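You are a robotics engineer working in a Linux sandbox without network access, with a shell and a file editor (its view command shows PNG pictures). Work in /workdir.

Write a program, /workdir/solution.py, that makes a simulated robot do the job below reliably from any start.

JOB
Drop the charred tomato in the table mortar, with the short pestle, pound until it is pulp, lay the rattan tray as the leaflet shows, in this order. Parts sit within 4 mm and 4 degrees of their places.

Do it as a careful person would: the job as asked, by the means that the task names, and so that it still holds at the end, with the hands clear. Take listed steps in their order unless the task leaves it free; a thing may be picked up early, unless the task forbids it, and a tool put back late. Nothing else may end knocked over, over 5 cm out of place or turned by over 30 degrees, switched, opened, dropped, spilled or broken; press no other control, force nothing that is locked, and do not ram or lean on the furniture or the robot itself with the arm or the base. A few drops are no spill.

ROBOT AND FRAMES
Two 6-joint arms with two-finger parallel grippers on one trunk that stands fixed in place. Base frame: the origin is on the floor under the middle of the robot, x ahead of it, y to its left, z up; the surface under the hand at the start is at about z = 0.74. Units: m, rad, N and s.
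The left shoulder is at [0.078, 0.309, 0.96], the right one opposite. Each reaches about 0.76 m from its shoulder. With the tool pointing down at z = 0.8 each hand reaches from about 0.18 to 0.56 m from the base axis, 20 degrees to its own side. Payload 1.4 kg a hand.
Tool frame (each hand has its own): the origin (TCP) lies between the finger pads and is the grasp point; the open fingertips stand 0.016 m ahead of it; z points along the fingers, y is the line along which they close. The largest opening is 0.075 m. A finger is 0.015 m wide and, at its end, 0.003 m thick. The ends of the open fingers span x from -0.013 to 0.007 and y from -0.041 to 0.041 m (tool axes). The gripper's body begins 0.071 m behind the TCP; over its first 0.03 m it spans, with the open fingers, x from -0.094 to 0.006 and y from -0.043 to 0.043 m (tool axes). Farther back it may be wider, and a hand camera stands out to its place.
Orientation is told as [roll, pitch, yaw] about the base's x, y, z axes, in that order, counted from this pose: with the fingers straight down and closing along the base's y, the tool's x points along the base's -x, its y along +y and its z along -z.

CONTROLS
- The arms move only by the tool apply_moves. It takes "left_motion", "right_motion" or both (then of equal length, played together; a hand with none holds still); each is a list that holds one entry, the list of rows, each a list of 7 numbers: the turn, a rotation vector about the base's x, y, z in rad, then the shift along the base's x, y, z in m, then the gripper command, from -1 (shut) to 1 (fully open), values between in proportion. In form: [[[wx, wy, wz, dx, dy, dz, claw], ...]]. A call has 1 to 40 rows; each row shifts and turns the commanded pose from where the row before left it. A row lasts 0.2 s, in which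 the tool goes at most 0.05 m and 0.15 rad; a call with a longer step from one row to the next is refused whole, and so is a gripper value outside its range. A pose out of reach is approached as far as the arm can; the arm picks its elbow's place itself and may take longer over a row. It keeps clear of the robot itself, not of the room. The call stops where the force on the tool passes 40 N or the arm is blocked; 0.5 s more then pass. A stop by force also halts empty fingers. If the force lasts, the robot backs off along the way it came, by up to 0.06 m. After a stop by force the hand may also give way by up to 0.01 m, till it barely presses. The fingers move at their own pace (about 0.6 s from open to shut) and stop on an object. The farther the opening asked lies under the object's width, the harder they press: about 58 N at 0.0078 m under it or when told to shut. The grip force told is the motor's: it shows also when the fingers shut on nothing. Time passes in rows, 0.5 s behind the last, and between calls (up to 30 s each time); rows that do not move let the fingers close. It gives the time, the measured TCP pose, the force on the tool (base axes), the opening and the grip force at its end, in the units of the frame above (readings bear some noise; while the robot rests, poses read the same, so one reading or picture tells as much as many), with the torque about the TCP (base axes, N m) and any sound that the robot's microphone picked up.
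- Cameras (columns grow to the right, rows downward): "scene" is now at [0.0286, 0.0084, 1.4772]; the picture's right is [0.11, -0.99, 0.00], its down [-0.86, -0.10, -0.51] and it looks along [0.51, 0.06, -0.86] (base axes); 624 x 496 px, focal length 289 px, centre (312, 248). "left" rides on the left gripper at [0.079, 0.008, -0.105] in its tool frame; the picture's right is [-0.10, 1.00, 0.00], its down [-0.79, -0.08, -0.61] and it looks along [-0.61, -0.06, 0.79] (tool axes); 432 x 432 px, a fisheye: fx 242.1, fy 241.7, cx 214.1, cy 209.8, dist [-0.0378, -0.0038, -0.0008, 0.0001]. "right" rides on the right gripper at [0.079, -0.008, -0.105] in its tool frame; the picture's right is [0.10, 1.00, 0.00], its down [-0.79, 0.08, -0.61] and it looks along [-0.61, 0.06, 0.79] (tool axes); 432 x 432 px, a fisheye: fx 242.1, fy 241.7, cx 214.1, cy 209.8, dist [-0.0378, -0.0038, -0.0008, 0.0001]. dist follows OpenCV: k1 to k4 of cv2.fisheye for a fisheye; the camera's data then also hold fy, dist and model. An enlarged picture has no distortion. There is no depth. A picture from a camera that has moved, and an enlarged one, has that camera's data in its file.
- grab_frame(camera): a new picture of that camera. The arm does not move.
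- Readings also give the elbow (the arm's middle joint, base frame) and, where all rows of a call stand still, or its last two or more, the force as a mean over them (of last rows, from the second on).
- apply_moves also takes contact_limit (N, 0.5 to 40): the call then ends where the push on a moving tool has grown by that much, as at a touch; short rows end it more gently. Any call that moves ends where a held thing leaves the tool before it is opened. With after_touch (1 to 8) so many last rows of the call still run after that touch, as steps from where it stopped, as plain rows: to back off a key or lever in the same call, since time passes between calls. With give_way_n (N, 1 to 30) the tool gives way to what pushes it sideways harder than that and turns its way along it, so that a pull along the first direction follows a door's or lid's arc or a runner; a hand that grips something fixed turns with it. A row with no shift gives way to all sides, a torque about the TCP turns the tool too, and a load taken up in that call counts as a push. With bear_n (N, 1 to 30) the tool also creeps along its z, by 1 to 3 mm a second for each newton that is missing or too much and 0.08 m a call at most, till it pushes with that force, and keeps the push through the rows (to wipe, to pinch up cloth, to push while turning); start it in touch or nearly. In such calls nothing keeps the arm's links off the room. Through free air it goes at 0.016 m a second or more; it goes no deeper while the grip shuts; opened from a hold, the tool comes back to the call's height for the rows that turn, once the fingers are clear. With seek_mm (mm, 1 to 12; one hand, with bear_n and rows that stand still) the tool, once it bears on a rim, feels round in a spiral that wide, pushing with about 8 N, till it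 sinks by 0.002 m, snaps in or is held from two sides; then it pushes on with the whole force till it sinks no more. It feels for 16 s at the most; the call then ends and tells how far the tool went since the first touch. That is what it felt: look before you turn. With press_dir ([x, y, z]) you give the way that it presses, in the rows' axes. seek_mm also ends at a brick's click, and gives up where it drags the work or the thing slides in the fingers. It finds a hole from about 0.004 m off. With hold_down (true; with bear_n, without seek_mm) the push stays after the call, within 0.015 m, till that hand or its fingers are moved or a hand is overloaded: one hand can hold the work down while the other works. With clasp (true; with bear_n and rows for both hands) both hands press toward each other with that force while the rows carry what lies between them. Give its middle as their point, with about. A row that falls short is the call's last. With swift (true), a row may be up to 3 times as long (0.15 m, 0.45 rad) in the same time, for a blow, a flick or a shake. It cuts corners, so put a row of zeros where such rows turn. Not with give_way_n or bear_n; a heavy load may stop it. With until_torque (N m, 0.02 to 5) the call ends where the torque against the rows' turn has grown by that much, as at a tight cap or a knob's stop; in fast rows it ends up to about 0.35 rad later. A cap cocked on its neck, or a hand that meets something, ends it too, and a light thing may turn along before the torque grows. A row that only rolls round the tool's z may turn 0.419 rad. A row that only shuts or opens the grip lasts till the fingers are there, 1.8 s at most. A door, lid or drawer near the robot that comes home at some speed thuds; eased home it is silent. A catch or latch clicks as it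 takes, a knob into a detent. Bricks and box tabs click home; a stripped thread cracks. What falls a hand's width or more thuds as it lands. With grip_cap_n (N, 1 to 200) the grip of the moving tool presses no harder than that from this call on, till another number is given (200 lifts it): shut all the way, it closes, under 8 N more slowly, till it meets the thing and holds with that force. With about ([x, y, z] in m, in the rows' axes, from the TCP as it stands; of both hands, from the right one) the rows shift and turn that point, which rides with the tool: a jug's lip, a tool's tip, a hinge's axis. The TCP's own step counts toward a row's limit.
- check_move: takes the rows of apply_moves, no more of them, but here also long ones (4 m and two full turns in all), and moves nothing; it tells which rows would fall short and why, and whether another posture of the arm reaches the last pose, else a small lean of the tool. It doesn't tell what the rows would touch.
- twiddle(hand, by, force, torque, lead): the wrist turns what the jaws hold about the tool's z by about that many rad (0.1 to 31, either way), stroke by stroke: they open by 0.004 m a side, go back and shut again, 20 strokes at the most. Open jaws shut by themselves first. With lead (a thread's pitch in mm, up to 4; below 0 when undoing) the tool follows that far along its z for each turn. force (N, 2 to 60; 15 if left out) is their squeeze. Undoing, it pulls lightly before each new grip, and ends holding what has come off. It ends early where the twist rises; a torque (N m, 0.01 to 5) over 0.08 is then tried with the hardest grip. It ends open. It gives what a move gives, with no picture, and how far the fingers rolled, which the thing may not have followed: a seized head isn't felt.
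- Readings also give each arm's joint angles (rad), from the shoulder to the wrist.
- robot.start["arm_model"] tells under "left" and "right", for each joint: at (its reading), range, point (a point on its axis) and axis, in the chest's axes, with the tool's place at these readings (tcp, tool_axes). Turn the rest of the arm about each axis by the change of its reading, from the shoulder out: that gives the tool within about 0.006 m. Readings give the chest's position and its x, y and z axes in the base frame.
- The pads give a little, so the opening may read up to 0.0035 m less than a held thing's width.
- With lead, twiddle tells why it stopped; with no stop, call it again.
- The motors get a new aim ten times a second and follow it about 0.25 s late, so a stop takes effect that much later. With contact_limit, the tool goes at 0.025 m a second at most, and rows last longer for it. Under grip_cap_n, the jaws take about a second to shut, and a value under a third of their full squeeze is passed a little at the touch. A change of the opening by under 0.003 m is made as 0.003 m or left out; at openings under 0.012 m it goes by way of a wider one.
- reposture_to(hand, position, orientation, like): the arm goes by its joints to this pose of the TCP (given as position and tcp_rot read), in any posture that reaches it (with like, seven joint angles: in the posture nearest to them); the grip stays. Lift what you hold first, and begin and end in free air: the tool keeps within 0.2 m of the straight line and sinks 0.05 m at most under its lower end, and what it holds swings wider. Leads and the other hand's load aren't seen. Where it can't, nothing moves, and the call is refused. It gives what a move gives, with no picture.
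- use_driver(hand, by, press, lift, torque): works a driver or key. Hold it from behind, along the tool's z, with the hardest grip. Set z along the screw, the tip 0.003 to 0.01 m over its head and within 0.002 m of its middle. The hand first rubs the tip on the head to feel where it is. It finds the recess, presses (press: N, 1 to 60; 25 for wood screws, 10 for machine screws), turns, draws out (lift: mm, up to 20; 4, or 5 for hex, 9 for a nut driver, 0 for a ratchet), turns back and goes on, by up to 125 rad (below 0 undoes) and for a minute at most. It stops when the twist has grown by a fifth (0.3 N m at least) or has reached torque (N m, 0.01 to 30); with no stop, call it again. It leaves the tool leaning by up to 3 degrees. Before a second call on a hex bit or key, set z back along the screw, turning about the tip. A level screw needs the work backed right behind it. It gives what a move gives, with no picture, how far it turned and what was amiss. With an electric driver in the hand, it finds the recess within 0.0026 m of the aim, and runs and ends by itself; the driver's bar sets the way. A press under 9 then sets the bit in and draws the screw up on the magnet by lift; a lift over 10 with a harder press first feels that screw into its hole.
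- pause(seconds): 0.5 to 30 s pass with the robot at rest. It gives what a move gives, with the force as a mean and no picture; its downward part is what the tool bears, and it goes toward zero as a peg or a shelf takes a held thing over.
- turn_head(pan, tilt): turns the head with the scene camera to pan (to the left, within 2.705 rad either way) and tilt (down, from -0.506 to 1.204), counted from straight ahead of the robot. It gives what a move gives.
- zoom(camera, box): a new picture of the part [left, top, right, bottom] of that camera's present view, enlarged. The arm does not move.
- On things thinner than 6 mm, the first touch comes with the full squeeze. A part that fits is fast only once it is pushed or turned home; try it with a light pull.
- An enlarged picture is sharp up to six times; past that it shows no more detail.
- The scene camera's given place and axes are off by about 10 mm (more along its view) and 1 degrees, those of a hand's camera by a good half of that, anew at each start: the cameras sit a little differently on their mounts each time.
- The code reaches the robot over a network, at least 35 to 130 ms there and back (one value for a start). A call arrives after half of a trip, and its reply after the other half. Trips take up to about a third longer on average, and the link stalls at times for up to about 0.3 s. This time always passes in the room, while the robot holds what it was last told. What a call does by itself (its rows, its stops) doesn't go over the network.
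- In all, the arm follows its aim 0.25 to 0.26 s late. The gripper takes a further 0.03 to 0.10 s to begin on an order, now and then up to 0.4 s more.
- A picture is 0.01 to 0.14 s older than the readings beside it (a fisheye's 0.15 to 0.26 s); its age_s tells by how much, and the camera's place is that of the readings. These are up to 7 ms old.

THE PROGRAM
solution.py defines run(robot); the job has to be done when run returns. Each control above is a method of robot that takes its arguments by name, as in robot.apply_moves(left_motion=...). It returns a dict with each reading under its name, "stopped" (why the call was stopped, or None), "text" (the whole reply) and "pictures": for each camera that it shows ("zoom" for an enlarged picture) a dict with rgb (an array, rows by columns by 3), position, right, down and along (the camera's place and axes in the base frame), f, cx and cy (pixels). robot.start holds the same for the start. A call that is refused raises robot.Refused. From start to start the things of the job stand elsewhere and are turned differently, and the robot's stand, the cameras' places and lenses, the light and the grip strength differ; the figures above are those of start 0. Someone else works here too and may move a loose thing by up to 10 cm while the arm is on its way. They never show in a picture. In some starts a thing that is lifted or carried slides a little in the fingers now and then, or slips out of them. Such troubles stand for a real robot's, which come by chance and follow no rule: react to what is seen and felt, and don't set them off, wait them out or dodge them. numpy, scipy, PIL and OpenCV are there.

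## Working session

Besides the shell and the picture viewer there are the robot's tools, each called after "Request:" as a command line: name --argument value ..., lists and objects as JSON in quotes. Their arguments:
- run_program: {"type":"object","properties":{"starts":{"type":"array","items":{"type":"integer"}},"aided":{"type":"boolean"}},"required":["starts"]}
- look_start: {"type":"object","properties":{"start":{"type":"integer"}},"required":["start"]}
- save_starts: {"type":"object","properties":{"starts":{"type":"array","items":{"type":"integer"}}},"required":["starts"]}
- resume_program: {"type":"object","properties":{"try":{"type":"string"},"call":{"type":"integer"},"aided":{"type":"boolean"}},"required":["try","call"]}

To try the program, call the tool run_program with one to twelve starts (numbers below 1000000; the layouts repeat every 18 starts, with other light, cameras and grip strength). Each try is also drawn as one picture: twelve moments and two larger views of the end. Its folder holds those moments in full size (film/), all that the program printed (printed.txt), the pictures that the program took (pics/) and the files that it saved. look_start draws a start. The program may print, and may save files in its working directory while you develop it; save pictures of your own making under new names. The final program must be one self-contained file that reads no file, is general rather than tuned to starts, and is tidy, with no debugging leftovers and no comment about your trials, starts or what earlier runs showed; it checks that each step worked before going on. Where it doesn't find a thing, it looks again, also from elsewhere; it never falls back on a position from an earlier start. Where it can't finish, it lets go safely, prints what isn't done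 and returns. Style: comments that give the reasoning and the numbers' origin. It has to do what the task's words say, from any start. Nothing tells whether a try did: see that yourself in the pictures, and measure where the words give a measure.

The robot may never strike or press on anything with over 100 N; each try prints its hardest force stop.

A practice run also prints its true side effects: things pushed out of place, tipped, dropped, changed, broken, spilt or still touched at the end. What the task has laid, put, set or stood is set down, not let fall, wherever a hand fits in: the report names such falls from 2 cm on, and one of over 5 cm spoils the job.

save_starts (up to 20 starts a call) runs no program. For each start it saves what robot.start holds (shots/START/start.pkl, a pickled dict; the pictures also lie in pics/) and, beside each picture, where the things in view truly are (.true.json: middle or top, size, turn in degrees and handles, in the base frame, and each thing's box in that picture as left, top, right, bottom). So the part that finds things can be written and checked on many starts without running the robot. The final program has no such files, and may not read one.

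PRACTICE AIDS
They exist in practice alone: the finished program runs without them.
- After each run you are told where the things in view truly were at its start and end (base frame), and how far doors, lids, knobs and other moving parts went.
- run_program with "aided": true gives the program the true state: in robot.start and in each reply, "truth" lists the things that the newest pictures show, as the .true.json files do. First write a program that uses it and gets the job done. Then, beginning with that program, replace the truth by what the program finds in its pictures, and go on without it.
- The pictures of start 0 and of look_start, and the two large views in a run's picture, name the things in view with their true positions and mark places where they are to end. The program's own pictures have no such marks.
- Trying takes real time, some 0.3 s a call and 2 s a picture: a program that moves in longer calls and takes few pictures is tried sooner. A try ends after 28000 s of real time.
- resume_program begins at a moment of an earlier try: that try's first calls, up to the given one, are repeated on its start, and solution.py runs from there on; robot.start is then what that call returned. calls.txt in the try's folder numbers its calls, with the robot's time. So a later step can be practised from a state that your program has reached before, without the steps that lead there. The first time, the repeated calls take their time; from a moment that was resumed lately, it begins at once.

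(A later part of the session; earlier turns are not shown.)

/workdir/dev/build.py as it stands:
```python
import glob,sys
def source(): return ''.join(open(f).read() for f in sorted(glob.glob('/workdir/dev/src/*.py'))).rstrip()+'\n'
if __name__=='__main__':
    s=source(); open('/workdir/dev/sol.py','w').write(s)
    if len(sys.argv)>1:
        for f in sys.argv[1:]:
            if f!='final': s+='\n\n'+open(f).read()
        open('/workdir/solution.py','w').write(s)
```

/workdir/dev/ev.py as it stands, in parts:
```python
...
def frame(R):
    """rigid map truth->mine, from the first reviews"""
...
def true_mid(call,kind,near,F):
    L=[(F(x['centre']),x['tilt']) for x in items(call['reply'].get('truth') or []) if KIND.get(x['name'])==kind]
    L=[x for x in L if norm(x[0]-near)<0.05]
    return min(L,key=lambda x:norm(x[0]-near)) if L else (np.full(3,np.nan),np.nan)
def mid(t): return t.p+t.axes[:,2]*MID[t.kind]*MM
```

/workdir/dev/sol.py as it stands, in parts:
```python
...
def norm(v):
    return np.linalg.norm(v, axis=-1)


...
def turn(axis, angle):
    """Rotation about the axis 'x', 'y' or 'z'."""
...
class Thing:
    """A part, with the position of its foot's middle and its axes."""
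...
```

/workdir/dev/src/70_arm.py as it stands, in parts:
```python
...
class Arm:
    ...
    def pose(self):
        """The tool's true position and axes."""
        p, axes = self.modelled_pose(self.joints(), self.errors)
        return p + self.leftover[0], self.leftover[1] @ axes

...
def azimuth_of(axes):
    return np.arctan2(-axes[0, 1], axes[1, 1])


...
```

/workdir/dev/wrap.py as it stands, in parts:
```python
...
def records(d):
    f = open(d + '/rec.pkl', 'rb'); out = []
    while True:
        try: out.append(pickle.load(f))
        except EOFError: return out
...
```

Request:
run_program --starts '[21,24,25,29,20,22,26,31]' --aided true

```text
start 21: the program ran to its end; ended at 103 s after 57 calls; force stops 0; side effects: none; picture: runs/012_start21/film.png
truly, at the start (base frame, m): charred tomato middle [0.456, -0.244, 0.761], turned -63.0 degrees; table mortar middle [0.311, -0.217, 0.786], turned -83.0 degrees; short pestle middle [0.435, -0.163, 0.815], turned -83.0 degrees; rattan tray middle [0.413, 0.091, 0.783], turned -93.0 degrees; rice basket middle [0.308, 0.434, 0.779], turned -96.0 degrees; sticky rice ball middle [0.299, -0.355, 0.767], turned -83.0 degrees; basket lid middle [0.321, 0.553, 0.771], turned -96.0 degrees; round aubergine middle [0.55, -0.322, 0.762], turned -83.0 degrees; rice basket middle [0.419, 0.422, 0.779], turned -96.0 degrees; sticky rice ball middle [0.383, -0.344, 0.767], turned -83.0 degrees; basket lid middle [0.432, 0.541, 0.771], turned -96.0 degrees; round aubergine middle [0.54, -0.248, 0.762], turned -83.0 degrees; rice basket middle [0.53, 0.41, 0.779], turned -96.0 degrees; sticky rice ball middle [0.468, -0.333, 0.767], turned -83.0 degrees; basket lid middle [0.543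, 0.529, 0.771], turned -96.0 degrees; round aubergine middle [0.53, -0.174, 0.762], turned -83.0 degrees
truly, at the end (base frame, m): charred tomato middle [0.38, -0.202, 0.761], turned -62.0 degrees; table mortar middle [0.311, -0.217, 0.786], turned -83.0 degrees; short pestle middle [0.435, -0.163, 0.815], turned -83.0 degrees; rattan tray middle [0.413, 0.091, 0.783], turned -93.0 degrees; rice basket middle [0.308, 0.434, 0.779], turned -96.0 degrees; sticky rice ball middle [0.299, -0.355, 0.767], turned -83.0 degrees; basket lid middle [0.321, 0.553, 0.771], turned -96.0 degrees; round aubergine middle [0.55, -0.322, 0.762], turned -83.0 degrees; rice basket middle [0.419, 0.422, 0.779], turned -96.0 degrees; sticky rice ball middle [0.383, -0.344, 0.767], turned -83.0 degrees; basket lid middle [0.432, 0.541, 0.771], turned -96.0 degrees; round aubergine middle [0.54, -0.248, 0.762], turned -83.0 degrees; rice basket middle [0.53, 0.41, 0.779], turned -96.0 degrees; sticky rice ball middle [0.468, -0.333, 0.767], turned -83.0 degrees; basket lid middle [0.543, 0.529, 0.771], turned -96.0 degrees; round aubergine middle [0.53, -0.174, 0.762], turned -83.0 degrees
Trying again: the tomato is not where it was.
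Trying again: no arm can bring the tomato to its place.
Trying again: no arm can bring the tomato to its place.
Trying again: no arm can bring the tomato to its place.
Trying again: no arm can bring the tomato to its place.
Trying again: no arm can bring the tomato to its place.
Trying again: no arm can bring the tomato to its place.
Trying again: no arm can bring the tomato to its place.
Giving up: too many attempts at one step.
Not done: the tomato in the mortar.
Not done: the tomato pounded to pulp.
Not done: the mortar in the tray's middle ring.
Not done: an aubergine in each small ring.
Not done: a basket in each large ring.
Not done: a rice ball in each basket.
Not done: a lid on each basket.

start 24: the program ran to its end; ended at 1099 s after 684 calls; force stops 0; side effects: none; picture: runs/012_start24/film.png
truly, at the start (base frame, m): charred tomato middle [0.547, -0.242, 0.761], turned -64.0 degrees; table mortar middle [0.403, -0.212, 0.786], turned -84.0 degrees; short pestle middle [0.529, -0.161, 0.815], turned -84.0 degrees; rattan tray middle [0.522, 0.092, 0.783], turned -91.0 degrees; rice basket middle [0.404, 0.378, 0.779], turned -89.0 degrees; sticky rice ball middle [0.388, -0.35, 0.767], turned -84.0 degrees; basket lid middle [0.402, 0.498, 0.771], turned -89.0 degrees; round aubergine middle [0.639, -0.323, 0.762], turned -84.0 degrees; rice basket middle [0.516, 0.38, 0.779], turned -89.0 degrees; sticky rice ball middle [0.472, -0.341, 0.767], turned -84.0 degrees; basket lid middle [0.514, 0.5, 0.771], turned -89.0 degrees; round aubergine middle [0.631, -0.249, 0.762], turned -84.0 degrees; rice basket middle [0.628, 0.382, 0.779], turned -89.0 degrees; sticky rice ball middle [0.557, -0.332, 0.767], turned -84.0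 degrees; basket lid middle [0.626, 0.502, 0.771], turned -89.0 degrees; round aubergine middle [0.624, -0.174, 0.762], turned -84.0 degrees
truly, at the end (base frame, m): table mortar middle [0.52, 0.09, 0.849], turned -72.0 degrees; short pestle middle [0.529, -0.161, 0.815], turned -84.0 degrees; rattan tray middle [0.522, 0.092, 0.783], turned -91.0 degrees; rice basket middle [0.633, 0.09, 0.842], turned -129.0 degrees; basket lid middle [0.468, 0.19, 0.876], turned -135.0 degrees; round aubergine middle [0.578, -0.011, 0.825], turned -52.0 degrees; rice basket middle [0.468, 0.19, 0.842], turned -112.0 degrees; basket lid middle [0.633, 0.089, 0.876], turned -132.0 degrees; round aubergine middle [0.583, 0.194, 0.825], turned -13.0 degrees; rice basket middle [0.462, -0.006, 0.842], turned -138.0 degrees; basket lid middle [0.462, -0.005, 0.876], turned -146.0 degrees; round aubergine middle [0.405, 0.097, 0.825], turned -58.0 degrees; basket tray middle [0.515, 0.44, 0.747], turned -89.0 degrees; serving tray middle [0.503, -0.252, 0.762], turned -84.0 degrees
Trying again: the aubergine cannot be set down as it is held.
Trying again: the aubergine cannot be set down as it is held.
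Trying again: the aubergine cannot be set down as it is held.
Trying again: the aubergine cannot be set down as it is held.
Trying again: stopped in row 3 (right hand): the held thing left the tool; the commanded pose is now the measured one.
Not done: a rice ball in each basket.

start 25: the program ran to its end; ended at 769 s after 477 calls; force stops 0; side effects: none; picture: runs/012_start25/film.png
truly, at the start (base frame, m): charred tomato middle [0.502, -0.315, 0.761], turned -70.0 degrees; table mortar middle [0.362, -0.27, 0.786], turned -90.0 degrees; short pestle middle [0.492, -0.232, 0.815], turned -90.0 degrees; rattan tray middle [0.477, 0.0, 0.783], turned -90.0 degrees; rice basket middle [0.354, 0.292, 0.779], turned -81.0 degrees; sticky rice ball middle [0.332, -0.405, 0.767], turned -90.0 degrees; basket lid middle [0.335, 0.41, 0.771], turned -81.0 degrees; round aubergine middle [0.585, -0.405, 0.762], turned -90.0 degrees; rice basket middle [0.465, 0.309, 0.779], turned -81.0 degrees; sticky rice ball middle [0.417, -0.405, 0.767], turned -90.0 degrees; basket lid middle [0.446, 0.428, 0.771], turned -81.0 degrees; round aubergine middle [0.585, -0.33, 0.762], turned -90.0 degrees; rice basket middle [0.576, 0.327, 0.779], turned -81.0 degrees; sticky rice ball middle [0.502, -0.405, 0.767], turned -90.0 degrees; basket lid middle [0.557, 0.446, 0.771], turned -81.0 degrees; round aubergine middle [0.585, -0.255, 0.762], turned -90.0 degrees
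truly, at the end (base frame, m): table mortar middle [0.476, 0.001, 0.849], turned -54.0 degrees; short pestle middle [0.491, -0.232, 0.815], turned -90.0 degrees; rattan tray middle [0.477, 0.0, 0.783], turned -90.0 degrees; rice basket middle [0.421, 0.097, 0.842], turned -108.0 degrees; basket lid middle [0.421, 0.096, 0.876], turned -134.0 degrees; round aubergine middle [0.536, 0.104, 0.825], turned 17.0 degrees; rice basket middle [0.421, -0.099, 0.842], turned -129.0 degrees; basket lid middle [0.586, 0.0, 0.876], turned -131.0 degrees; round aubergine middle [0.537, -0.101, 0.825], turned -64.0 degrees; rice basket middle [0.587, 0.0, 0.842], turned -104.0 degrees; basket lid middle [0.421, -0.1, 0.876], turned -146.0 degrees; round aubergine middle [0.358, 0.001, 0.825], turned -55.0 degrees; basket tray middle [0.455, 0.369, 0.747], turned -81.0 degrees; serving tray middle [0.457, -0.32, 0.762], turned -90.0 degrees
Trying again: the basket is not where it was.
Not done: a rice ball in each basket.

start 29: the program ran to its end; ended at 781 s after 502 calls; force stops 0; side effects: none; picture: runs/012_start29/film.png
truly, at the start (base frame, m): charred tomato middle [0.544, -0.427, 0.761], turned -68.0 degrees; table mortar middle [0.402, -0.386, 0.786], turned -88.0 degrees; short pestle middle [0.531, -0.344, 0.815], turned -88.0 degrees; rattan tray middle [0.527, -0.1, 0.783], turned -90.0 degrees; rice basket middle [0.403, 0.216, 0.779], turned -98.0 degrees; sticky rice ball middle [0.376, -0.522, 0.767], turned -88.0 degrees; basket lid middle [0.42, 0.335, 0.771], turned -98.0 degrees; round aubergine middle [0.629, -0.515, 0.762], turned -88.0 degrees; rice basket middle [0.514, 0.201, 0.779], turned -98.0 degrees; sticky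 rice ball middle [0.461, -0.519, 0.767], turned -88.0 degrees; basket lid middle [0.531, 0.32, 0.771], turned -98.0 degrees; round aubergine middle [0.627, -0.44, 0.762], turned -88.0 degrees; rice basket middle [0.625, 0.186, 0.779], turned -98.0 degrees; sticky rice ball middle [0.546, -0.517, 0.767], turned -88.0 degrees; basket lid middle [0.642, 0.304, 0.771], turned -98.0 degrees; round aubergine middle [0.625, -0.365, 0.762], turned -88.0 degrees
truly, at the end (base frame, m): table mortar middle [0.528, -0.099, 0.849], turned -47.0 degrees; short pestle middle [0.531, -0.343, 0.815], turned -88.0 degrees; rattan tray middle [0.527, -0.1, 0.783], turned -90.0 degrees; rice basket middle [0.638, -0.099, 0.842], turned -137.0 degrees; basket lid middle [0.639, -0.1, 0.876], turned -156.0 degrees; round aubergine middle [0.409, -0.099, 0.825], turned -37.0 degrees; rice basket middle [0.47, -0.002, 0.842], turned -117.0 degrees; basket lid middle [0.471, -0.003, 0.876], turned -137.0 degrees; round aubergine middle [0.588, 0.003, 0.825], turned -86.0 degrees; rice basket middle [0.468, -0.198, 0.842], turned -148.0 degrees; basket lid middle [0.467, -0.197, 0.876], turned -150.0 degrees; round aubergine middle [0.586, -0.201, 0.825], turned -90.0 degrees; serving tray middle [0.499, -0.433, 0.762], turned -88.0 degrees; basket tray middle [0.523, 0.26, 0.747], turned -98.0 degrees

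start 20: the program ran to its end; ended at 910 s after 559 calls; force stops 0; side effects: none; picture: runs/012_start20/film.png
truly, at the start (base frame, m): charred tomato middle [0.499, -0.281, 0.761], turned -72.0 degrees; table mortar middle [0.36, -0.231, 0.786], turned -92.0 degrees; short pestle middle [0.492, -0.198, 0.815], turned -92.0 degrees; rattan tray middle [0.516, 0.044, 0.783], turned -87.0 degrees; rice basket middle [0.35, 0.351, 0.779], turned -85.0 degrees; sticky rice ball middle [0.325, -0.365, 0.767], turned -92.0 degrees; basket lid middle [0.338, 0.47, 0.771], turned -85.0 degrees; round aubergine middle [0.578, -0.374, 0.762], turned -92.0 degrees; rice basket middle [0.461, 0.362, 0.779], turned -85.0 degrees; sticky rice ball middle [0.41, -0.368, 0.767], turned -92.0 degrees; basket lid middle [0.45, 0.481, 0.771], turned -85.0 degrees; round aubergine middle [0.581, -0.299, 0.762], turned -92.0 degrees; rice basket middle [0.573, 0.372, 0.779], turned -85.0 degrees; sticky rice ball middle [0.495, -0.371, 0.767], turned -92.0 degrees; basket lid middle [0.561, 0.492, 0.771], turned -85.0 degrees; round aubergine middle [0.584, -0.224, 0.762], turned -92.0 degrees
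truly, at the end (base frame, m): table mortar middle [0.516, 0.047, 0.849], turned -88.0 degrees; short pestle middle [0.491, -0.197, 0.815], turned -92.0 degrees; rattan tray middle [0.516, 0.044, 0.783], turned -87.0 degrees; rice basket middle [0.453, 0.137, 0.842], turned -121.0 degrees; basket lid middle [0.452, 0.136, 0.876], turned -140.0 degrees; round aubergine middle [0.398, 0.04, 0.825], turned -38.0 degrees; rice basket middle [0.464, -0.057, 0.842], turned -142.0 degrees; basket lid middle [0.626, 0.049, 0.876], turned -140.0 degrees; round aubergine middle [0.57, 0.15, 0.825], turned 2.0 degrees; rice basket middle [0.627, 0.049, 0.842], turned -102.0 degrees; basket lid middle [0.463, -0.057, 0.876], turned -147.0 degrees; round aubergine middle [0.58, -0.053, 0.825], turned -76.0 degrees; basket tray middle [0.456, 0.421, 0.747], turned -85.0 degrees; serving tray middle [0.454, -0.284, 0.762], turned -92.0 degrees
Trying again: the rice ball is not where it was.
Trying again: the right arm fell short.
Trying again: stopped in row 4 (right hand): the held thing left the tool; the commanded pose is now the measured one.
Trying again: the rice ball is not where it was.

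start 22: the program ran to its end; ended at 984 s after 659 calls; force stops 0; side effects: none; picture: runs/012_start22/film.png
truly, at the start (base frame, m): charred tomato middle [0.502, -0.265, 0.761], turned -70.0 degrees; table mortar middle [0.362, -0.22, 0.786], turned -90.0 degrees; short pestle middle [0.492, -0.182, 0.815], turned -90.0 degrees; rattan tray middle [0.472, 0.054, 0.783], turned -90.0 degrees; rice basket middle [0.35, 0.344, 0.779], turned -91.0 degrees; sticky rice ball middle [0.332, -0.355, 0.767], turned -90.0 degrees; basket lid middle [0.352, 0.464, 0.771], turned -91.0 degrees; round aubergine middle [0.585, -0.355, 0.762], turned -90.0 degrees; rice basket middle [0.462, 0.343, 0.779], turned -91.0 degrees; sticky rice ball middle [0.417, -0.355, 0.767], turned -90.0 degrees; basket lid middle [0.464, 0.463, 0.771], turned -91.0 degrees; round aubergine middle [0.585, -0.28, 0.762], turned -90.0 degrees; rice basket middle [0.574, 0.342, 0.779], turned -91.0 degrees; sticky rice ball middle [0.502, -0.355, 0.767], turned -90.0 degrees; basket lid middle [0.575, 0.462, 0.771], turned -91.0 degrees; round aubergine middle [0.585, -0.205, 0.762], turned -90.0 degrees
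truly, at the end (base frame, m): table mortar middle [0.473, 0.056, 0.849], turned -59.0 degrees; short pestle middle [0.491, -0.182, 0.815], turned -90.0 degrees; rattan tray middle [0.471, 0.054, 0.783], turned -90.0 degrees; rice basket middle [0.415, -0.043, 0.842], turned -151.0 degrees; basket lid middle [0.416, 0.15, 0.876], turned -143.0 degrees; round aubergine middle [0.354, 0.055, 0.825], turned -34.0 degrees; rice basket middle [0.415, 0.151, 0.842], turned -103.0 degrees; basket lid middle [0.584, 0.051, 0.876], turned -138.0 degrees; round aubergine middle [0.531, 0.156, 0.825], turned -21.0 degrees; rice basket middle [0.582, 0.051, 0.842], turned -118.0 degrees; basket lid middle [0.415, -0.043, 0.876], turned -152.0 degrees; round aubergine middle [0.529, -0.049, 0.825], turned -73.0 degrees; basket tray middle [0.463, 0.403, 0.747], turned -91.0 degrees; serving tray middle [0.457, -0.27, 0.762], turned -90.0 degrees
Trying again: the mortar does not go into its place.
Trying again: the mortar does not go into its place.
Trying again: stopped in row 7 (left hand): the held thing left the tool; the commanded pose is now the measured one.

start 26: the program ran to its end; ended at 799 s after 505 calls; force stops 0; side effects: none; picture: runs/012_start26/film.png
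truly, at the start (base frame, m): charred tomato middle [0.503, -0.275, 0.761], turned -65.0 degrees; table mortar middle [0.36, -0.242, 0.786], turned -85.0 degrees; short pestle middle [0.486, -0.193, 0.815], turned -85.0 degrees; rattan tray middle [0.441, 0.051, 0.783], turned -90.0 degrees; rice basket middle [0.327, 0.338, 0.779], turned -89.0 degrees; sticky rice ball middle [0.341, -0.379, 0.767], turned -85.0 degrees; basket lid middle [0.324, 0.458, 0.771], turned -89.0 degrees; round aubergine middle [0.593, -0.358, 0.762], turned -85.0 degrees; rice basket middle [0.439, 0.341, 0.779], turned -89.0 degrees; sticky rice ball middle [0.425, -0.372, 0.767], turned -85.0 degrees; basket lid middle [0.436, 0.461, 0.771], turned -89.0 degrees; round aubergine middle [0.587, -0.284, 0.762], turned -85.0 degrees; rice basket middle [0.551, 0.344, 0.779], turned -89.0 degrees; sticky rice ball middle [0.51, -0.365, 0.767], turned -85.0 degrees; basket lid middle [0.548, 0.464, 0.771], turned -89.0 degrees; round aubergine middle [0.581, -0.209, 0.762], turned -85.0 degrees
truly, at the end (base frame, m): table mortar middle [0.441, 0.052, 0.849], turned -59.0 degrees; short pestle middle [0.487, -0.193, 0.815], turned -86.0 degrees; rattan tray middle [0.441, 0.051, 0.783], turned -90.0 degrees; rice basket middle [0.383, -0.046, 0.842], turned -168.0 degrees; basket lid middle [0.382, -0.047, 0.876], turned -175.0 degrees; round aubergine middle [0.499, -0.051, 0.825], turned -51.0 degrees; rice basket middle [0.553, 0.05, 0.842], turned -120.0 degrees; basket lid middle [0.554, 0.049, 0.876], turned -137.0 degrees; round aubergine middle [0.501, 0.151, 0.825], turned -18.0 degrees; rice basket middle [0.385, 0.148, 0.842], turned -115.0 degrees; basket lid middle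 [0.385, 0.148, 0.876], turned -130.0 degrees; round aubergine middle [0.321, 0.053, 0.825], turned -50.0 degrees; basket tray middle [0.437, 0.401, 0.747], turned -89.0 degrees; serving tray middle [0.459, -0.284, 0.762], turned -85.0 degrees
Trying again: the aubergine cannot be set down as it is held.
Trying again: stopped in row 6 (right hand): the held thing left the tool; the commanded pose is now the measured one.
Not done: a rice ball in each basket.

start 31: the program ran to its end; ended at 1002 s after 630 calls; force stops 0; side effects: none; picture: runs/012_start31/film.png
truly, at the start (base frame, m): charred tomato middle [0.554, -0.233, 0.761], turned -65.0 degrees; table mortar middle [0.41, -0.201, 0.786], turned -85.0 degrees; short pestle middle [0.536, -0.152, 0.815], turned -85.0 degrees; rattan tray middle [0.497, 0.097, 0.783], turned -87.0 degrees; rice basket middle [0.376, 0.389, 0.779], turned -92.0 degrees; sticky rice ball middle [0.392, -0.338, 0.767], turned -85.0 degrees; basket lid middle [0.38, 0.509, 0.771], turned -92.0 degrees; round aubergine middle [0.644, -0.315, 0.762], turned -85.0 degrees; rice basket middle [0.488, 0.385, 0.779], turned -92.0 degrees; sticky rice ball middle [0.477, -0.331, 0.767], turned -85.0 degrees; basket lid middle [0.492, 0.505, 0.771], turned -92.0 degrees; round aubergine middle [0.638, -0.241, 0.762], turned -85.0 degrees; rice basket middle [0.6, 0.381, 0.779], turned -92.0 degrees; sticky rice ball middle [0.562, -0.323, 0.767], turned -85.0 degrees; basket lid middle [0.604, 0.501, 0.771], turned -92.0 degrees; round aubergine middle [0.631, -0.166, 0.762], turned -85.0 degrees
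truly, at the end (base frame, m): table mortar middle [0.496, 0.097, 0.849], turned -27.0 degrees; short pestle middle [0.534, -0.151, 0.815], turned -85.0 degrees; rattan tray middle [0.497, 0.097, 0.783], turned -87.0 degrees; rice basket middle [0.61, 0.102, 0.842], turned -127.0 degrees; basket lid middle [0.61, 0.102, 0.876], turned -145.0 degrees; round aubergine middle [0.559, -0.001, 0.825], turned -51.0 degrees; rice basket middle [0.445, -0.003, 0.842], turned -147.0 degrees; basket lid middle [0.445, -0.004, 0.876], turned -157.0 degrees; round aubergine middle [0.552, 0.201, 0.825], turned -21.0 degrees; rice basket middle [0.437, 0.192, 0.842], turned -114.0 degrees; basket lid middle [0.436, 0.192, 0.876], turned -129.0 degrees; round aubergine middle [0.379, 0.092, 0.825], turned -60.0 degrees; basket tray middle [0.49, 0.445, 0.747], turned -92.0 degrees; serving tray middle [0.509, -0.242, 0.762], turned -85.0 degrees
Trying again: the aubergine cannot be set down as it is held.
Trying again: the aubergine is not where it was.
Trying again: the aubergine cannot be set down as it is held.
Trying again: the aubergine cannot be set down as it is held.
Trying again: the aubergine cannot be set down as it is held.
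Trying again: the rice ball is not where it was.
Not done: a rice ball in each basket.
```

```bash
cd /workdir/dev; python chk.py 012; cat balls.py; python balls.py 012; for s in 20 22 24 25 26 29 31; do echo $s $(grep -h "DONE rice" ../runs/012_start$s/log.txt | cut -d' ' -f5- | tr '\n' ' ') $(tail -1 ../runs/012_start$s/log.txt); done
```

```text
012_start20 mor(0,3) aub(0,1)(-0,2)(-0,2) bas(-2,-1)(-1,-2)(-1,-0) ric(-2,-3)(-2,-2)(-1,-1) lid(-1,0)(-1,-1)(-1,0)
012_start21 mor aub bas ric lid
012_start22 mor(2,2) aub(1,-0)(1,1)(-1,-1) bas(-2,-3)(0,-1)(1,1) ric(-1,-8)(-1,-4)(-2,0) lid(2,0)(1,-1)(0,0)
012_start24 mor(-2,-2) aub(0,1)(1,3)(-1,0) bas(-2,-0)(1,-1)(-2,-1) ric(-1,1)(-2,-3)(-2,-1) lid(0,-1)(0,0)(0,1)
012_start25 mor(-1,1) aub(0,2)(-1,1)(1,1) bas(-3,0)(0,-1)(1,-1) ric(-7,-5)(-5,-2)(-4,-2) lid(-1,0)(0,-1)(0,-1)
012_start26 mor(0,1) aub(1,-2)(-2,2)(-1,0) bas(-1,-1)(0,-1)(-1,1) ric(-4,-3)(-1,-1)(-1,-1) lid(1,-1)(0,0)(-1,-1)
012_start29 mor(1,1) aub(2,1)(0,1)(0,1) bas(-2,1)(-0,0)(-2,-0) ric(0,1)(-3,-1)(-1,1) lid(1,-1)(1,-1)(-1,1)
012_start31 mor(-1,0) aub(1,-1)(-0,1)(-2,1) bas(0,-1)(2,0)(-1,1) ric(-2,-1)(-4,-5)(0,2) lid(0,0)(-1,0)(0,-1)
from ev import *
f=lambda v:'('+','.join('%.0f'%(x*1e3) for x in v)+')'
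for d in sorted(sum([glob.glob(f'/workdir/runs/{a}*') for a in sys.argv[1:]],[])):
  R=records(d); F=frame(R); calls={r['n']:r for r in R if r['kind']=='call'}; looks=[r for r in R if r['kind']=='look']
  for r,nx in zip(looks,looks[1:]+[None]):
    st=r['arm']
    if st['hold'] and st['hold'][0]=='rice ball' and (nx is None or not nx['arm']['hold']):
        h=st['hand']; p,ax=r['pose']; B=[t[1] for t in r['table']['things'] if t[0]=='basket' and norm((t[1]-p)[:2])<0.04]
        if not B: continue
        b=B[0]; Rz=turn('z',azimuth_of(ax)); line=f"{d[14:]} {r['n']} {h[0]} tilt {np.degrees(np.arccos(-ax[2,2])):.0f} az {np.degrees(azimuth_of(ax)):.0f}"
        n=r['n']+1
        while n in calls and (h+'_motion' not in calls[n]['args'] or calls[n]['args'][h+'_motion'][0][0][6]==-1): n+=1
        for k in range(n-1,n+4):
            if k not in calls: break
            c=calls[k]; ball,t=true_mid(c,'rice ball',b+[0,0,0.05],F); bk,tb=true_mid(c,'basket',b+[0,0,0.034],F)
            line+=f" | w{c['reply'].get(h+'_grip_width',0)*1e3:.0f} b{f((ball-b-[0,0,.035])@Rz)}t{t} k{f((bk-b-[0,0,.034])@Rz)}"
        print(line)
012_start20 393 r tilt 51 az 57 | w52 b(-1,0,20)t1 k(0,-0,-1) | w54 b(-2,-0,-2)t0 k(2,-0,-1) | w45 b(-2,-0,-2)t0 k(2,-0,-1) | w45 b(-2,-0,-2)t0 k(2,-0,-1) | w45 b(-2,-0,-2)t0 k(2,-0,-1)
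012_start20 427 r tilt 14 az 33 | w52 b(-0,0,22)t0 k(-0,0,-1) | w56 b(-2,0,-2)t0 k(-0,0,-1) | w46 b(-2,0,-2)t0 k(-0,0,-1) | w46 b(-2,0,-2)t0 k(-0,0,-1) | w46 b(-2,0,-2)t0 k(-0,0,-1)
012_start20 460 r tilt 32 az 49 | w51 b(-1,1,18)t0 k(1,0,-1) | w52 b(-2,1,-2)t0 k(-0,1,-1) | w46 b(-2,1,-2)t0 k(-0,1,-1) | w46 b(-2,1,-2)t0 k(-0,1,-1) | w46 b(-2,1,-2)t0 k(-0,1,-1)
012_start22 512 r tilt 45 az 46 | w52 b(0,0,22)t1 k(1,1,-1) | w52 b(0,0,21)t1 k(1,1,-1) | w51 b(-1,1,21)t1 k(0,2,-1) | w51 b(-3,1,21)t2 k(-2,2,-1) | w53 b(-8,-3,-2)t0 k(-1,2,-1)
012_start22 546 r tilt 33 az 52 | w52 b(-3,1,22)t1 k(1,1,-1) | w53 b(-3,-1,-2)t0 k(1,1,-1) | w44 b(-3,-1,-2)t0 k(1,1,-1) | w44 b(-3,-1,-2)t0 k(1,1,-1) | w44 b(-3,-1,-2)t0 k(1,1,-1)
012_start22 572 r tilt 15 az 36 | w53 b(-0,1,21)t2 k(-0,1,-1) | w57 b(-1,1,-2)t0 k(-0,1,-1) | w44 b(-1,1,-2)t0 k(-0,1,-1) | w44 b(-1,1,-2)t0 k(-0,1,-1) | w44 b(-1,1,-2)t0 k(-0,1,-1)
012_start24 505 l tilt 36 az -27 | w52 b(1,1,19)t0 k(1,1,-1) | w53 b(1,1,18)t0 k(1,-0,-1) | w51 b(-0,0,18)t1 k(1,1,-1) | w51 b(-2,-1,18)t1 k(-1,-0,-1) | w52 b(-4,1,18)t1 k(-4,1,0)
012_start24 541 r tilt 45 az 50 | w51 b(-3,2,19)t0 k(0,1,-1) | w53 b(-3,2,-2)t0 k(0,1,-1) | w44 b(-4,1,-2)t0 k(0,1,-1) | w44 b(-4,1,-2)t0 k(0,1,-1) | w44 b(-4,1,-2)t0 k(0,1,-1)
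012_start24 572 r tilt 18 az 35 | w51 b(-2,1,16)t0 k(0,0,-1) | w55 b(-3,1,-2)t0 k(-0,1,-1) | w45 b(-3,1,-2)t0 k(-0,1,-1) | w45 b(-3,1,-2)t0 k(-0,1,-1) | w45 b(-3,1,-2)t0 k(-0,1,-1)
012_start25 314 r tilt 39 az 36 | w51 b(-3,2,20)t3 k(0,1,0) | w52 b(-3,2,19)t4 k(0,1,0) | w50 b(-4,3,19)t4 k(1,3,-1) | w50 b(-5,3,20)t5 k(-0,3,-1) | w52 b(-10,2,-1)t1 k(-1,2,0)
012_start25 347 r tilt 15 az 30 | w51 b(-4,0,15)t1 k(-0,0,-1) | w53 b(-5,1,-2)t1 k(-1,1,-1) | w44 b(-5,1,-2)t0 k(-1,1,-1) | w44 b(-5,1,-2)t0 k(-1,1,-1) | w44 b(-5,1,-2)t0 k(-1,1,-1)
012_start25 376 r tilt 24 az 49 | w51 b(-3,0,18)t2 k(0,-0,-1) | w53 b(-5,2,-2)t0 k(0,-0,-1) | w44 b(-5,2,-2)t0 k(0,-0,-1) | w44 b(-5,2,-2)t0 k(0,-0,-1) | w44 b(-5,2,-2)t0 k(0,-0,-1)
012_start26 333 r tilt 37 az 34 | w51 b(-2,1,17)t0 k(0,1,-1) | w51 b(-3,2,16)t1 k(0,1,-1) | w50 b(-3,1,16)t1 k(-1,1,-1) | w51 b(-6,1,18)t1 k(-1,1,-1) | w53 b(-6,1,-2)t0 k(-1,1,-1)
012_start26 369 r tilt 24 az 53 | w52 b(-1,0,14)t0 k(-0,1,-1) | w52 b(-2,-1,-2)t0 k(-1,0,-1) | w43 b(-2,0,-2)t0 k(-1,0,-1) | w43 b(-2,0,-2)t0 k(-1,0,-1) | w43 b(-2,0,-2)t0 k(-1,0,-1)
012_start26 412 r tilt 15 az 37 | w52 b(-1,1,22)t0 k(0,1,-1) | w56 b(-1,1,-2)t0 k(0,1,-1) | w46 b(-1,1,-2)t0 k(0,1,-1) | w46 b(-1,1,-2)t0 k(0,1,-1) | w46 b(-1,1,-2)t0 k(0,1,-1)
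012_start29 306 r tilt 42 az 36 | w52 b(1,2,24)t0 k(-0,1,-1) | w56 b(-1,3,-2)t0 k(-2,2,-1) | w46 b(-1,3,-2)t0 k(-2,2,-1) | w46 b(-1,3,-2)t0 k(-2,2,-1) | w46 b(-1,3,-2)t0 k(-2,2,-1)
012_start29 340 r tilt 21 az 36 | w52 b(-3,1,17)t1 k(0,1,-1) | w55 b(-3,2,-2)t0 k(0,1,-1) | w46 b(-3,2,-2)t0 k(0,1,-1) | w46 b(-3,2,-2)t0 k(0,1,-1) | w46 b(-3,2,-2)t0 k(0,1,-1)
012_start29 370 r tilt 15 az 13 | w52 b(0,0,22)t0 k(0,0,-1) | w55 b(0,0,-2)t0 k(0,0,-1) | w45 b(0,0,-2)t0 k(0,0,-1) | w45 b(0,0,-2)t0 k(0,0,-1) | w45 b(0,0,-2)t0 k(0,0,-1)
012_start31 474 r tilt 54 az 54 | w52 b(-1,2,23)t1 k(-0,2,-1) | w55 b(-1,3,-2)t0 k(1,2,-1) | w46 b(-2,3,-2)t0 k(1,2,-1) | w46 b(-2,3,-2)t0 k(1,2,-1) | w46 b(-2,3,-2)t0 k(1,2,-1)
012_start31 504 r tilt 14 az 38 | w51 b(1,3,25)t1 k(0,1,-1) | w55 b(2,2,-2)t0 k(0,1,-1) | w44 b(2,2,-2)t0 k(0,1,-1) | w44 b(2,2,-2)t0 k(0,1,-1) | w44 b(2,2,-2)t0 k(0,1,-1)
012_start31 533 r tilt 42 az 53 | w51 b(-4,2,22)t1 k(1,1,-1) | w54 b(-5,1,-2)t1 k(0,1,-1) | w46 b(-5,1,-2)t0 k(1,1,-1) | w46 b(-5,1,-2)t0 k(1,1,-1) | w46 b(-5,1,-2)t0 k(1,1,-1)
20 ball [-1.3 -2.3 -0. ] ball [-0.9 -0.7 0. ] ball [-1.5 -1.4 -0. ] 559 909 end: real 1965 cpu 138
22 ball [3.6 1.3 0. ] ball [-0.8 -3.1 0. ] ball [-1.2 0.2 -0. ] 659 984 end: real 2396 cpu 158
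24 ball [ 0.9 0.6 -0. ] ball [-2.5 -2.4 -0. ] ball [-1.7 -0.5 -0. ] 684 1098 end: real 2425 cpu 177
25 ball [-5.4 -5. -0. ] ball [-4.3 -2.1 0. ] ball [-4.6 -2. -0. ] 477 768 end: real 1730 cpu 125
26 ball [-3.1 -2.2 -0. ] ball [-0.8 -1.3 -0. ] ball [-0.7 -0.4 0. ] 505 799 end: real 1788 cpu 145
29 ball [ 0.8 1.3 -0. ] ball [-2.7 -1.5 -0. ] ball [-0.1 0.4 -0. ] 502 780 end: real 1753 cpu 120
31 ball [-1.3 -0.8 -0. ] ball [-0.1 2.1 0. ] ball [-2.8 -4.9 -0. ] 630 1001 end: real 2171 cpu 164
```

View /workdir/runs/012_start21/film.png

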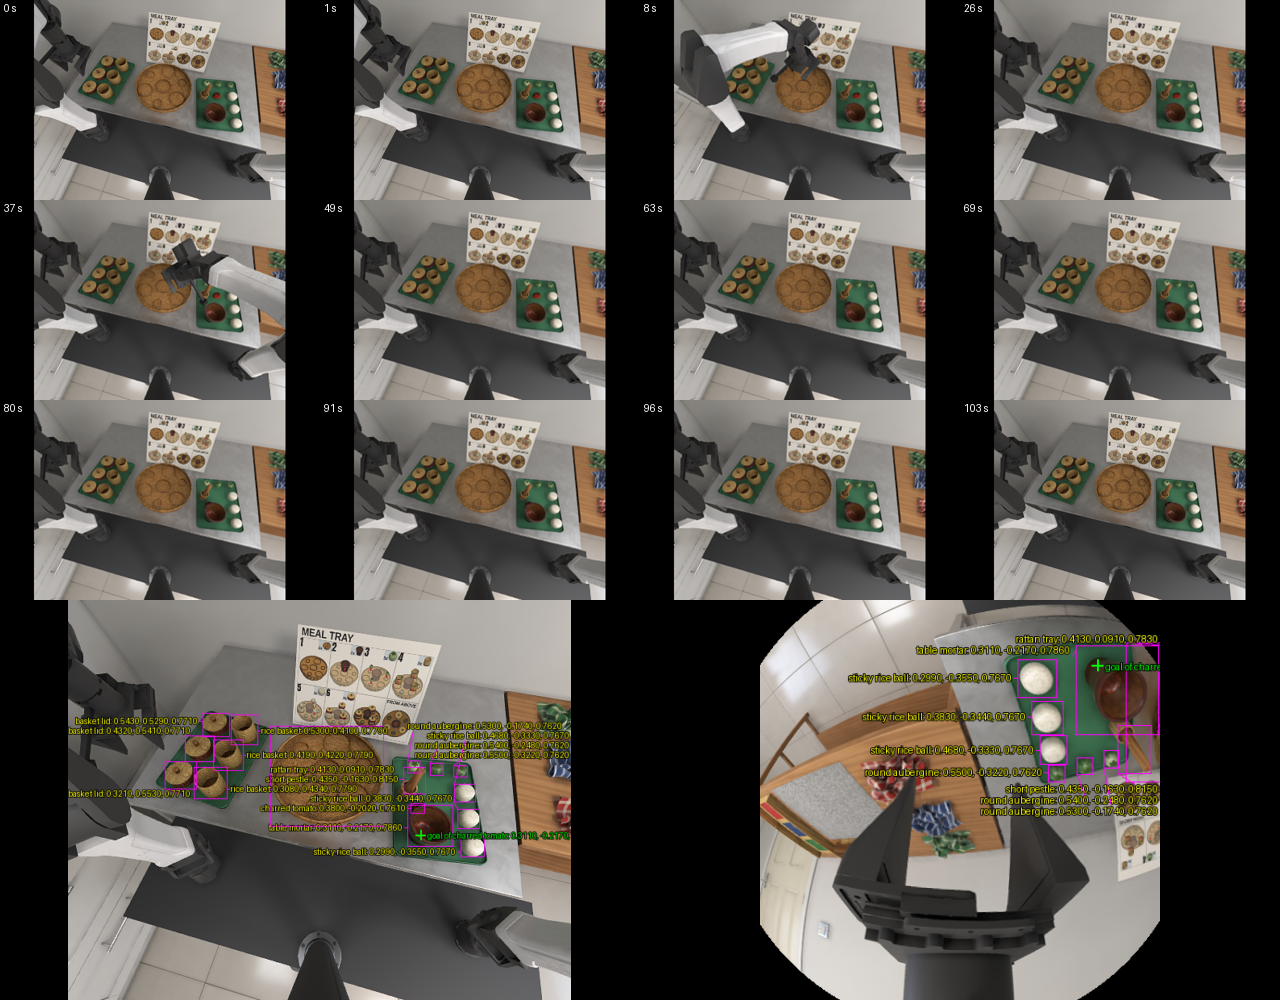

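```bash
cd /workdir/dev; cat ev.py t9.py; tail -25 tools.py; grep -h -B1 -A2 SETBACK ../runs/012_start{20,22,25,26}/log.txt | cut -c1-170
```

```text
"""evaluation helpers: truth in my frame"""
from chk import *
MID={'tomato':16,'mortar':40.5,'pestle':70,'basket':34,'rice ball':22,'lid':26,'aubergine':16.5}
def frame(R):
    """rigid map truth->mine, from the first reviews"""
    A,B=[],[]; calls={r['n']:r for r in R if r['kind']=='call'}
    for rv in [r for r in R if r['kind']=='review']:
        for n in range(rv['first']-1,rv['n']+1):
            for x in items(calls[n]['reply'].get('truth') or []) if n in calls else []:
                k=KIND.get(x['name'])
                if k in ('basket','aubergine','lid','rice ball','mortar','tray'):
                    c=[t[1] for t in rv['table']['things'] if t[0]==k and norm(t[1][:2]-x['centre'][:2])<0.03]
                    if c: A.append(x['centre'][:2]); B.append(c[0][:2])
    A,B=np.array(A),np.array(B); M=cv2.estimateAffinePartial2D(A*1e3,B*1e3,ransacReprojThreshold=2)[0]
    return lambda c: np.r_[M[:,:2]@np.array(c[:2])+M[:,2]/1e3,c[2]]
def true_mid(call,kind,near,F):
    L=[(F(x['centre']),x['tilt']) for x in items(call['reply'].get('truth') or []) if KIND.get(x['name'])==kind]
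    L=[x for x in L if norm(x[0]-near)<0.05]
    return min(L,key=lambda x:norm(x[0]-near)) if L else (np.full(3,np.nan),np.nan)
def mid(t): return t.p+t.axes[:,2]*MID[t.kind]*MM
from ev import *
np.set_printoptions(precision=0)
for d in sorted(sum([glob.glob(f'/workdir/runs/{a}*') for a in sys.argv[1:]],[])):
  R=records(d); F=frame(R); st=None
  for r in R:
    if r['kind']=='look': st=r['arm'] if r['arm']['hold'] else None
    if r['kind']=='call' and st and st['hand']+'_motion' in r['args']:
        m=np.array(r['args'][st['hand']+'_motion'][0])
        if m[0,6]>-1 or r['reply']['stopped']: st=None; continue
        a=Arm.__new__(Arm); a.__dict__.update(st); a.reading=r['reply']; q=a.joints(); p,ax=a.modelled_pose(q,a.errors); h=Thing(*st['hold']); e=p+ax@mid(h); tr,tilt=true_mid(r,h.kind,e,F)
        if (norm(e-tr)>5.5e-3 and h.kind not in('basket','mortar')) or q[3]>-0.42 or r['n']==562: print(d[18:],r['n'],st['hand'][0],h.kind[:4],len(m),(e-tr)*1e3,np.degrees(q),'trail',(a.read_pose()[0]-a.aim[0])[2]*0,r['reply'][st['hand']+'_ft_force'],r['reply'][st['hand']+'_moment'])
_W={}
def table_from(d,R,r,t,n,reading=None):
    T=Table(Replay(d,n,reading)); T.things=[Thing(*x) for x in t['things']]; T.tray=T.all('tray')[0]; T.mats,T.stock=t['mats'],t['stock']; T.camera.p,T.camera.axes=t['cam']
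    w=[x for x in R if x['kind']=='weave' and x['n']<n][0]
    if (d,w['n']) not in _W:
        v=View(dict(T.robot.start['pictures']['scene'],rgb=w['rgb']),T.cast); v.p,v.axes=w['pose']; v.focal,v.centre=w['focal'],w['centre']; _W.clear(); _W[d,w['n']]=Weave(v,Thing(*w['tray']),[Thing(*w['tray'])])
    T.weave=_W[d,w['n']]; T.weave.tray=T.tray; return T
def arm_from(d,R,r,before=True):
    s=r['before'] if before else r; st=s['arm']; T=table_from(d,R,r,s['table'],r['n'],st['reading']); a=Arm(T.robot,T,st['hand']); a.__dict__.update({k:v for k,v in st.items() if k!='cast'}); a.sightings=list(a.sightings)
    a.calibrated=True; a.hold=Thing(*st['hold']) if st['hold'] else None; a.load=T.things[st['load']] if st['load'] is not None else None; return a
def overlay(v,things,scale=1.,hi=None):
    im=draw(v,np.zeros((0,2)),scale)
    for t in things: draw(v,visible_outline(v,t,things)[1],scale,im,(255,0,255) if t is hi else (0,255,255),int(scale>1.6))
    return im
def look_view(d,R,r):
    a=arm_from(d,R,r,False); v=a.picture(); mask_gripper(v,a.read('grip_width')); p,ax=r['pose']; v.p,v.axes=p+ax@a.mount[0],ax@a.mount[1]; return a,v
def label(im,s): return cv2.putText(np.ascontiguousarray(im),str(s),(4,im.shape[0]-8),0,.6,(255,255,0),2)

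if os.path.exists('/tmp/a.png') and 'KEEP' not in os.environ: os.remove('/tmp/a.png')
def scatter(x,y,c=None,title='',w=260,h=240):
    x,y=np.array(x,float),np.array(y,float); im=np.full((h,w,3),255,np.uint8); x0,x1,y0,y1=x.min(),x.max()+1e-9,y.min(),y.max()+1e-9
    X=lambda v:int(10+(v-x0)/(x1-x0)*(w-20)); Y=lambda v:int(h-20-(v-y0)/(y1-y0)*(h-40))
    cv2.line(im,(X(0),0),(X(0),h),(200,200,200)); cv2.line(im,(0,Y(0)),(w,Y(0)),(200,200,200)); cv2.rectangle(im,(0,0),(w-1,h-1),(0,0,0))
    for k in range(len(x)): cv2.circle(im,(X(x[k]),Y(y[k])),2,[(0,0,255),(255,0,0),(0,160,0),(200,0,200),(0,180,180),(200,150,0),(0,0,0)][int(c[k])%7 if c is not None else 0],-1)
    cv2.putText(im,f'{title} y {y0:.1f}..{y1:.1f}',(3,12),0,.4,(0,0,0)); cv2.putText(im,f'x {x0:.1f}..{x1:.1f}',(3,h-4),0,.4,(0,0,0)); return im
317 521   look [-0.2  0.1  0.1] [-0.1  0.1 -0. ]
318 523 SETBACK the rice ball is not where it was
322 529 review
322 529 PICK right rice ball [ 498.7 -359.8  745. ] tilt 51
--
335 556   !! None []
335 556 SETBACK the right arm fell short
340 568 review basket [-3.2 -2.  -0. ]
340 568  PUT [ 503.7 -361.3  745. ]
--
365 602   !! stopped in row 4 (right hand): the held thing left the tool; the commanded pose is now the measured one ['stopped in row 4 (right hand): the held thing left 
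365 602 SETBACK stopped in row 4 (right hand): the held thing left the tool; the commanded pose is now the measured one
369 606 review rice ball [-4.2  5.6  0.4]
369 606 PICK right rice ball [ 413.8 -357.7  745. ] tilt 51
--
375 618   look [0.  0.  0.2] [-0.1  0.1 -0. ]
376 619 SETBACK the rice ball is not where it was
380 625 review
380 625 PICK right rice ball [ 500.9 -355.3  745. ] tilt 51
--
238 309   lower 3 [-1.1 -1.2 10.6] F [2.2 1.9 3.4]
239 310 SETBACK the mortar does not go into its place
244 318 review
244 318  PUT [476.6  63.9 808.5]
--
288 367   lower 3 [-2.3  2.1  9.4] F [-4.   3.9  3.9]
289 368 SETBACK the mortar does not go into its place
294 376 review
294 376  PUT [ 371.4 -210.9  745. ]
--
433 617   !! stopped in row 7 (left hand): the held thing left the tool; the commanded pose is now the measured one ['heard: thud', 'stopped in row 7 (left hand): the hel
433 617 SETBACK stopped in row 7 (left hand): the held thing left the tool; the commanded pose is now the measured one
434 619 SETBACK the basket is not between the fingers
438 622 review NEW basket [483.1 352.  745. ] 0
438 622 PICK left basket [579.8 347.9 745. ] tilt 30
--
231 372   look [-0.   0.2  0.2] [-0.1  0.1  0. ]
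232 374 SETBACK the basket is not where it was
236 377 review basket [-23.4 -18.9  -0. ]
236 377 PICK left basket [566.9 332.1 745. ] tilt 39
--
150 219  PUT [340.9  53.1 808.5]
150 219 SETBACK the aubergine cannot be set down as it is held
155 226 review
155 226  PUT [ 604.5 -282.3  745. ]
--
394 632   !! stopped in row 6 (right hand): the held thing left the tool; the commanded pose is now the measured one ['stopped in row 6 (right hand): the held thing left 
394 632 SETBACK stopped in row 6 (right hand): the held thing left the tool; the commanded pose is now the measured one
395 634 SETBACK the rice ball is not between the fingers
399 636 review NEW rice ball [ 357.4 -361.3  745. ] 0
399 636 PICK right rice ball [ 357.4 -361.3  745. ] tilt 15
```

```bash
cd /workdir/dev; cat > b2.py <<'EOF'
from ev import *
f=lambda v:'('+','.join('%.1f'%(x*1e3) for x in v)+')'
kind=sys.argv[1]
for d in sorted(sum([glob.glob(f'/workdir/runs/{a}*') for a in sys.argv[2:]],[])):
  R=records(d); F=frame(R); st=None; line=''; calls={r['n']:r for r in R if r['kind']=='call'}
  for r in R:
    if r['kind']=='look':
        if not(r['arm']['hold'] and r['arm']['hold'][0]==kind):
            if line: print(line)
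            line=''; st=None; continue
        st=r['arm']; p,ax=r['pose']; Rz=turn('z',azimuth_of(ax)); h=Thing(*st['hold']); h0=Thing(*r['before']['arm']['hold'])
        tr,tilt=true_mid(calls[r['n']],kind,p+ax@mid(h),F)
        if not line: line=f"{d[23:]} {r['n']} {st['hand'][0]}{np.degrees(np.arccos(-ax[2,2])):.0f} pre{f((tr-p-ax@mid(h0))@Rz)}"
        line+=f" {'*' if norm(h.p-h0.p)>1e-5 else ''}{f((tr-p-ax@mid(h))@Rz)}"
    if r['kind']=='call' and st and st['hand']+'_motion' in r['args']:
        m=np.array(r['args'][st['hand']+'_motion'][0])
        if m[0,6]>-1 or r['reply']['stopped']: st=None; line+=last; continue
        a=Arm.__new__(Arm); a.__dict__.update(st); a.reading=r['reply']; p,ax=a.pose(); h=Thing(*st['hold']); e=p+ax@mid(h); tr,tilt=true_mid(r,h.kind,e,F); last=f" end{f((tr-e)@Rz)}"
EOF
python b2.py 'rice ball' 012
```

```text
20 330 r50 pre(-5.8,0.5,0.8) *(-1.7,0.4,0.1) *(0.4,1.4,-1.0) (0.3,1.3,-1.1) (1.3,0.2,-0.7) (0.7,0.9,0.0) end(-0.4,-0.6,-0.4)
20 389 r50 pre(-3.8,0.8,-0.4) *(-1.8,0.4,-0.4) (-1.2,1.0,-0.0) (-1.1,0.4,-1.3) end(2.9,0.2,1.0)
20 423 r14 pre(1.2,0.5,1.2) *(-0.1,0.1,-0.3) (0.2,-0.1,-0.6) (-0.1,0.2,0.0) end(0.1,-0.1,0.9)
20 456 r32 pre(-0.7,-0.3,0.3) *(0.1,0.5,-0.4) (1.9,1.1,-0.6) (1.5,1.0,-1.0) end(1.9,1.2,-0.4)
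22 508 r43 pre(0.8,-0.2,1.3) *(-0.8,0.0,-0.3) (0.0,0.4,-0.6) *(1.5,0.5,0.0) end(1.4,0.6,-0.1)
22 542 r32 pre(3.2,0.8,1.1) *(-0.5,0.6,0.7) (-0.2,1.1,-0.0) (-0.3,0.8,-1.1) end(-0.9,1.6,-0.9)
22 568 r14 pre(1.6,0.4,1.9) *(-0.2,0.3,1.3) (1.0,0.4,-0.2) (-0.1,0.6,-1.0) end(-0.1,0.3,-0.5)
24 459 r14 pre(-0.7,0.2,-0.2) *(-0.8,0.3,-0.0) (0.1,0.0,0.3) (-0.2,0.4,0.3) end(-0.9,0.9,0.6)
24 501 l35 pre(-0.1,-0.0,1.2) *(-0.8,-0.1,0.5) (-0.7,-0.4,-0.2) (-0.3,0.4,-0.3) end(1.8,2.6,0.1)
24 537 r44 pre(-2.5,0.4,0.1) *(-0.5,-0.2,1.0) (-0.7,0.4,0.0) (-0.7,0.5,-0.2) end(-0.4,0.4,0.4)
24 568 r17 pre(0.1,0.7,-2.3) *(0.1,1.4,-0.9) (0.6,-0.1,-0.3) (0.1,-0.1,-0.6) end(-0.2,0.4,-0.0)
25 310 r38 pre(0.2,0.9,0.5) *(-1.5,0.9,1.4) (-0.9,-0.2,0.1) (-1.4,0.5,-0.8) end(-1.2,1.1,0.2)
25 343 r14 pre(2.0,0.8,0.3) *(0.6,0.9,-0.2) (0.7,0.5,-0.5) (0.5,0.6,-0.3) end(0.0,0.3,-0.3)
25 372 r23 pre(1.0,-0.2,1.9) *(-1.9,-0.1,2.4) *(0.5,0.5,-0.4) (0.4,0.4,-1.4) end(0.4,0.2,-1.2)
26 329 r34 pre(0.1,0.8,0.9) *(-1.7,0.3,1.5) *(-0.4,0.4,0.2) (-0.8,1.1,-0.6) end(0.3,2.0,0.5)
26 365 r23 pre(0.5,1.4,0.2) *(-1.3,0.1,1.1) *(0.8,1.0,-0.3) (0.5,0.9,-0.5) end(1.2,1.2,0.1)
26 393 r14 pre(1.0,0.6,1.6) *(-0.3,0.7,0.4) end(1.2,1.2,0.1)
26 408 r14 pre(-0.2,0.5,-0.1) *(-0.3,0.3,0.3) (-0.0,-0.2,-0.1) (-0.3,0.4,0.3) end(-0.6,0.7,0.1)
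29 302 r40 pre(3.0,0.1,1.8) *(0.1,-0.3,0.1) (0.6,-0.2,0.2) (1.1,0.4,-0.7) end(1.3,1.9,0.0)
29 336 r20 pre(0.1,-0.2,-0.5) *(-0.7,-0.1,1.6) (-0.9,0.1,0.8) *(-0.2,0.5,-0.0) end(-0.4,0.8,0.4)
29 366 r14 pre(1.2,1.0,1.6) *(-1.8,0.4,1.7) (-0.3,0.4,1.4) *(-0.1,0.2,-0.2) end(-0.3,0.5,0.1)
31 470 r52 pre(-2.0,-0.4,0.4) *(-1.2,-0.0,-0.0) (-0.1,1.3,-1.0) (-0.2,0.6,-0.5) end(1.3,2.2,0.8)
31 500 r14 pre(1.5,1.0,1.1) *(0.0,0.2,-0.5) (0.2,0.6,-0.5) (0.6,1.0,-0.1) end(0.6,2.5,0.9)
31 529 r41 pre(-2.2,-0.5,-0.1) *(-1.8,-0.5,1.6) (-1.5,1.0,0.4) (-1.2,1.0,0.6) end(-0.9,3.9,1.3)
```

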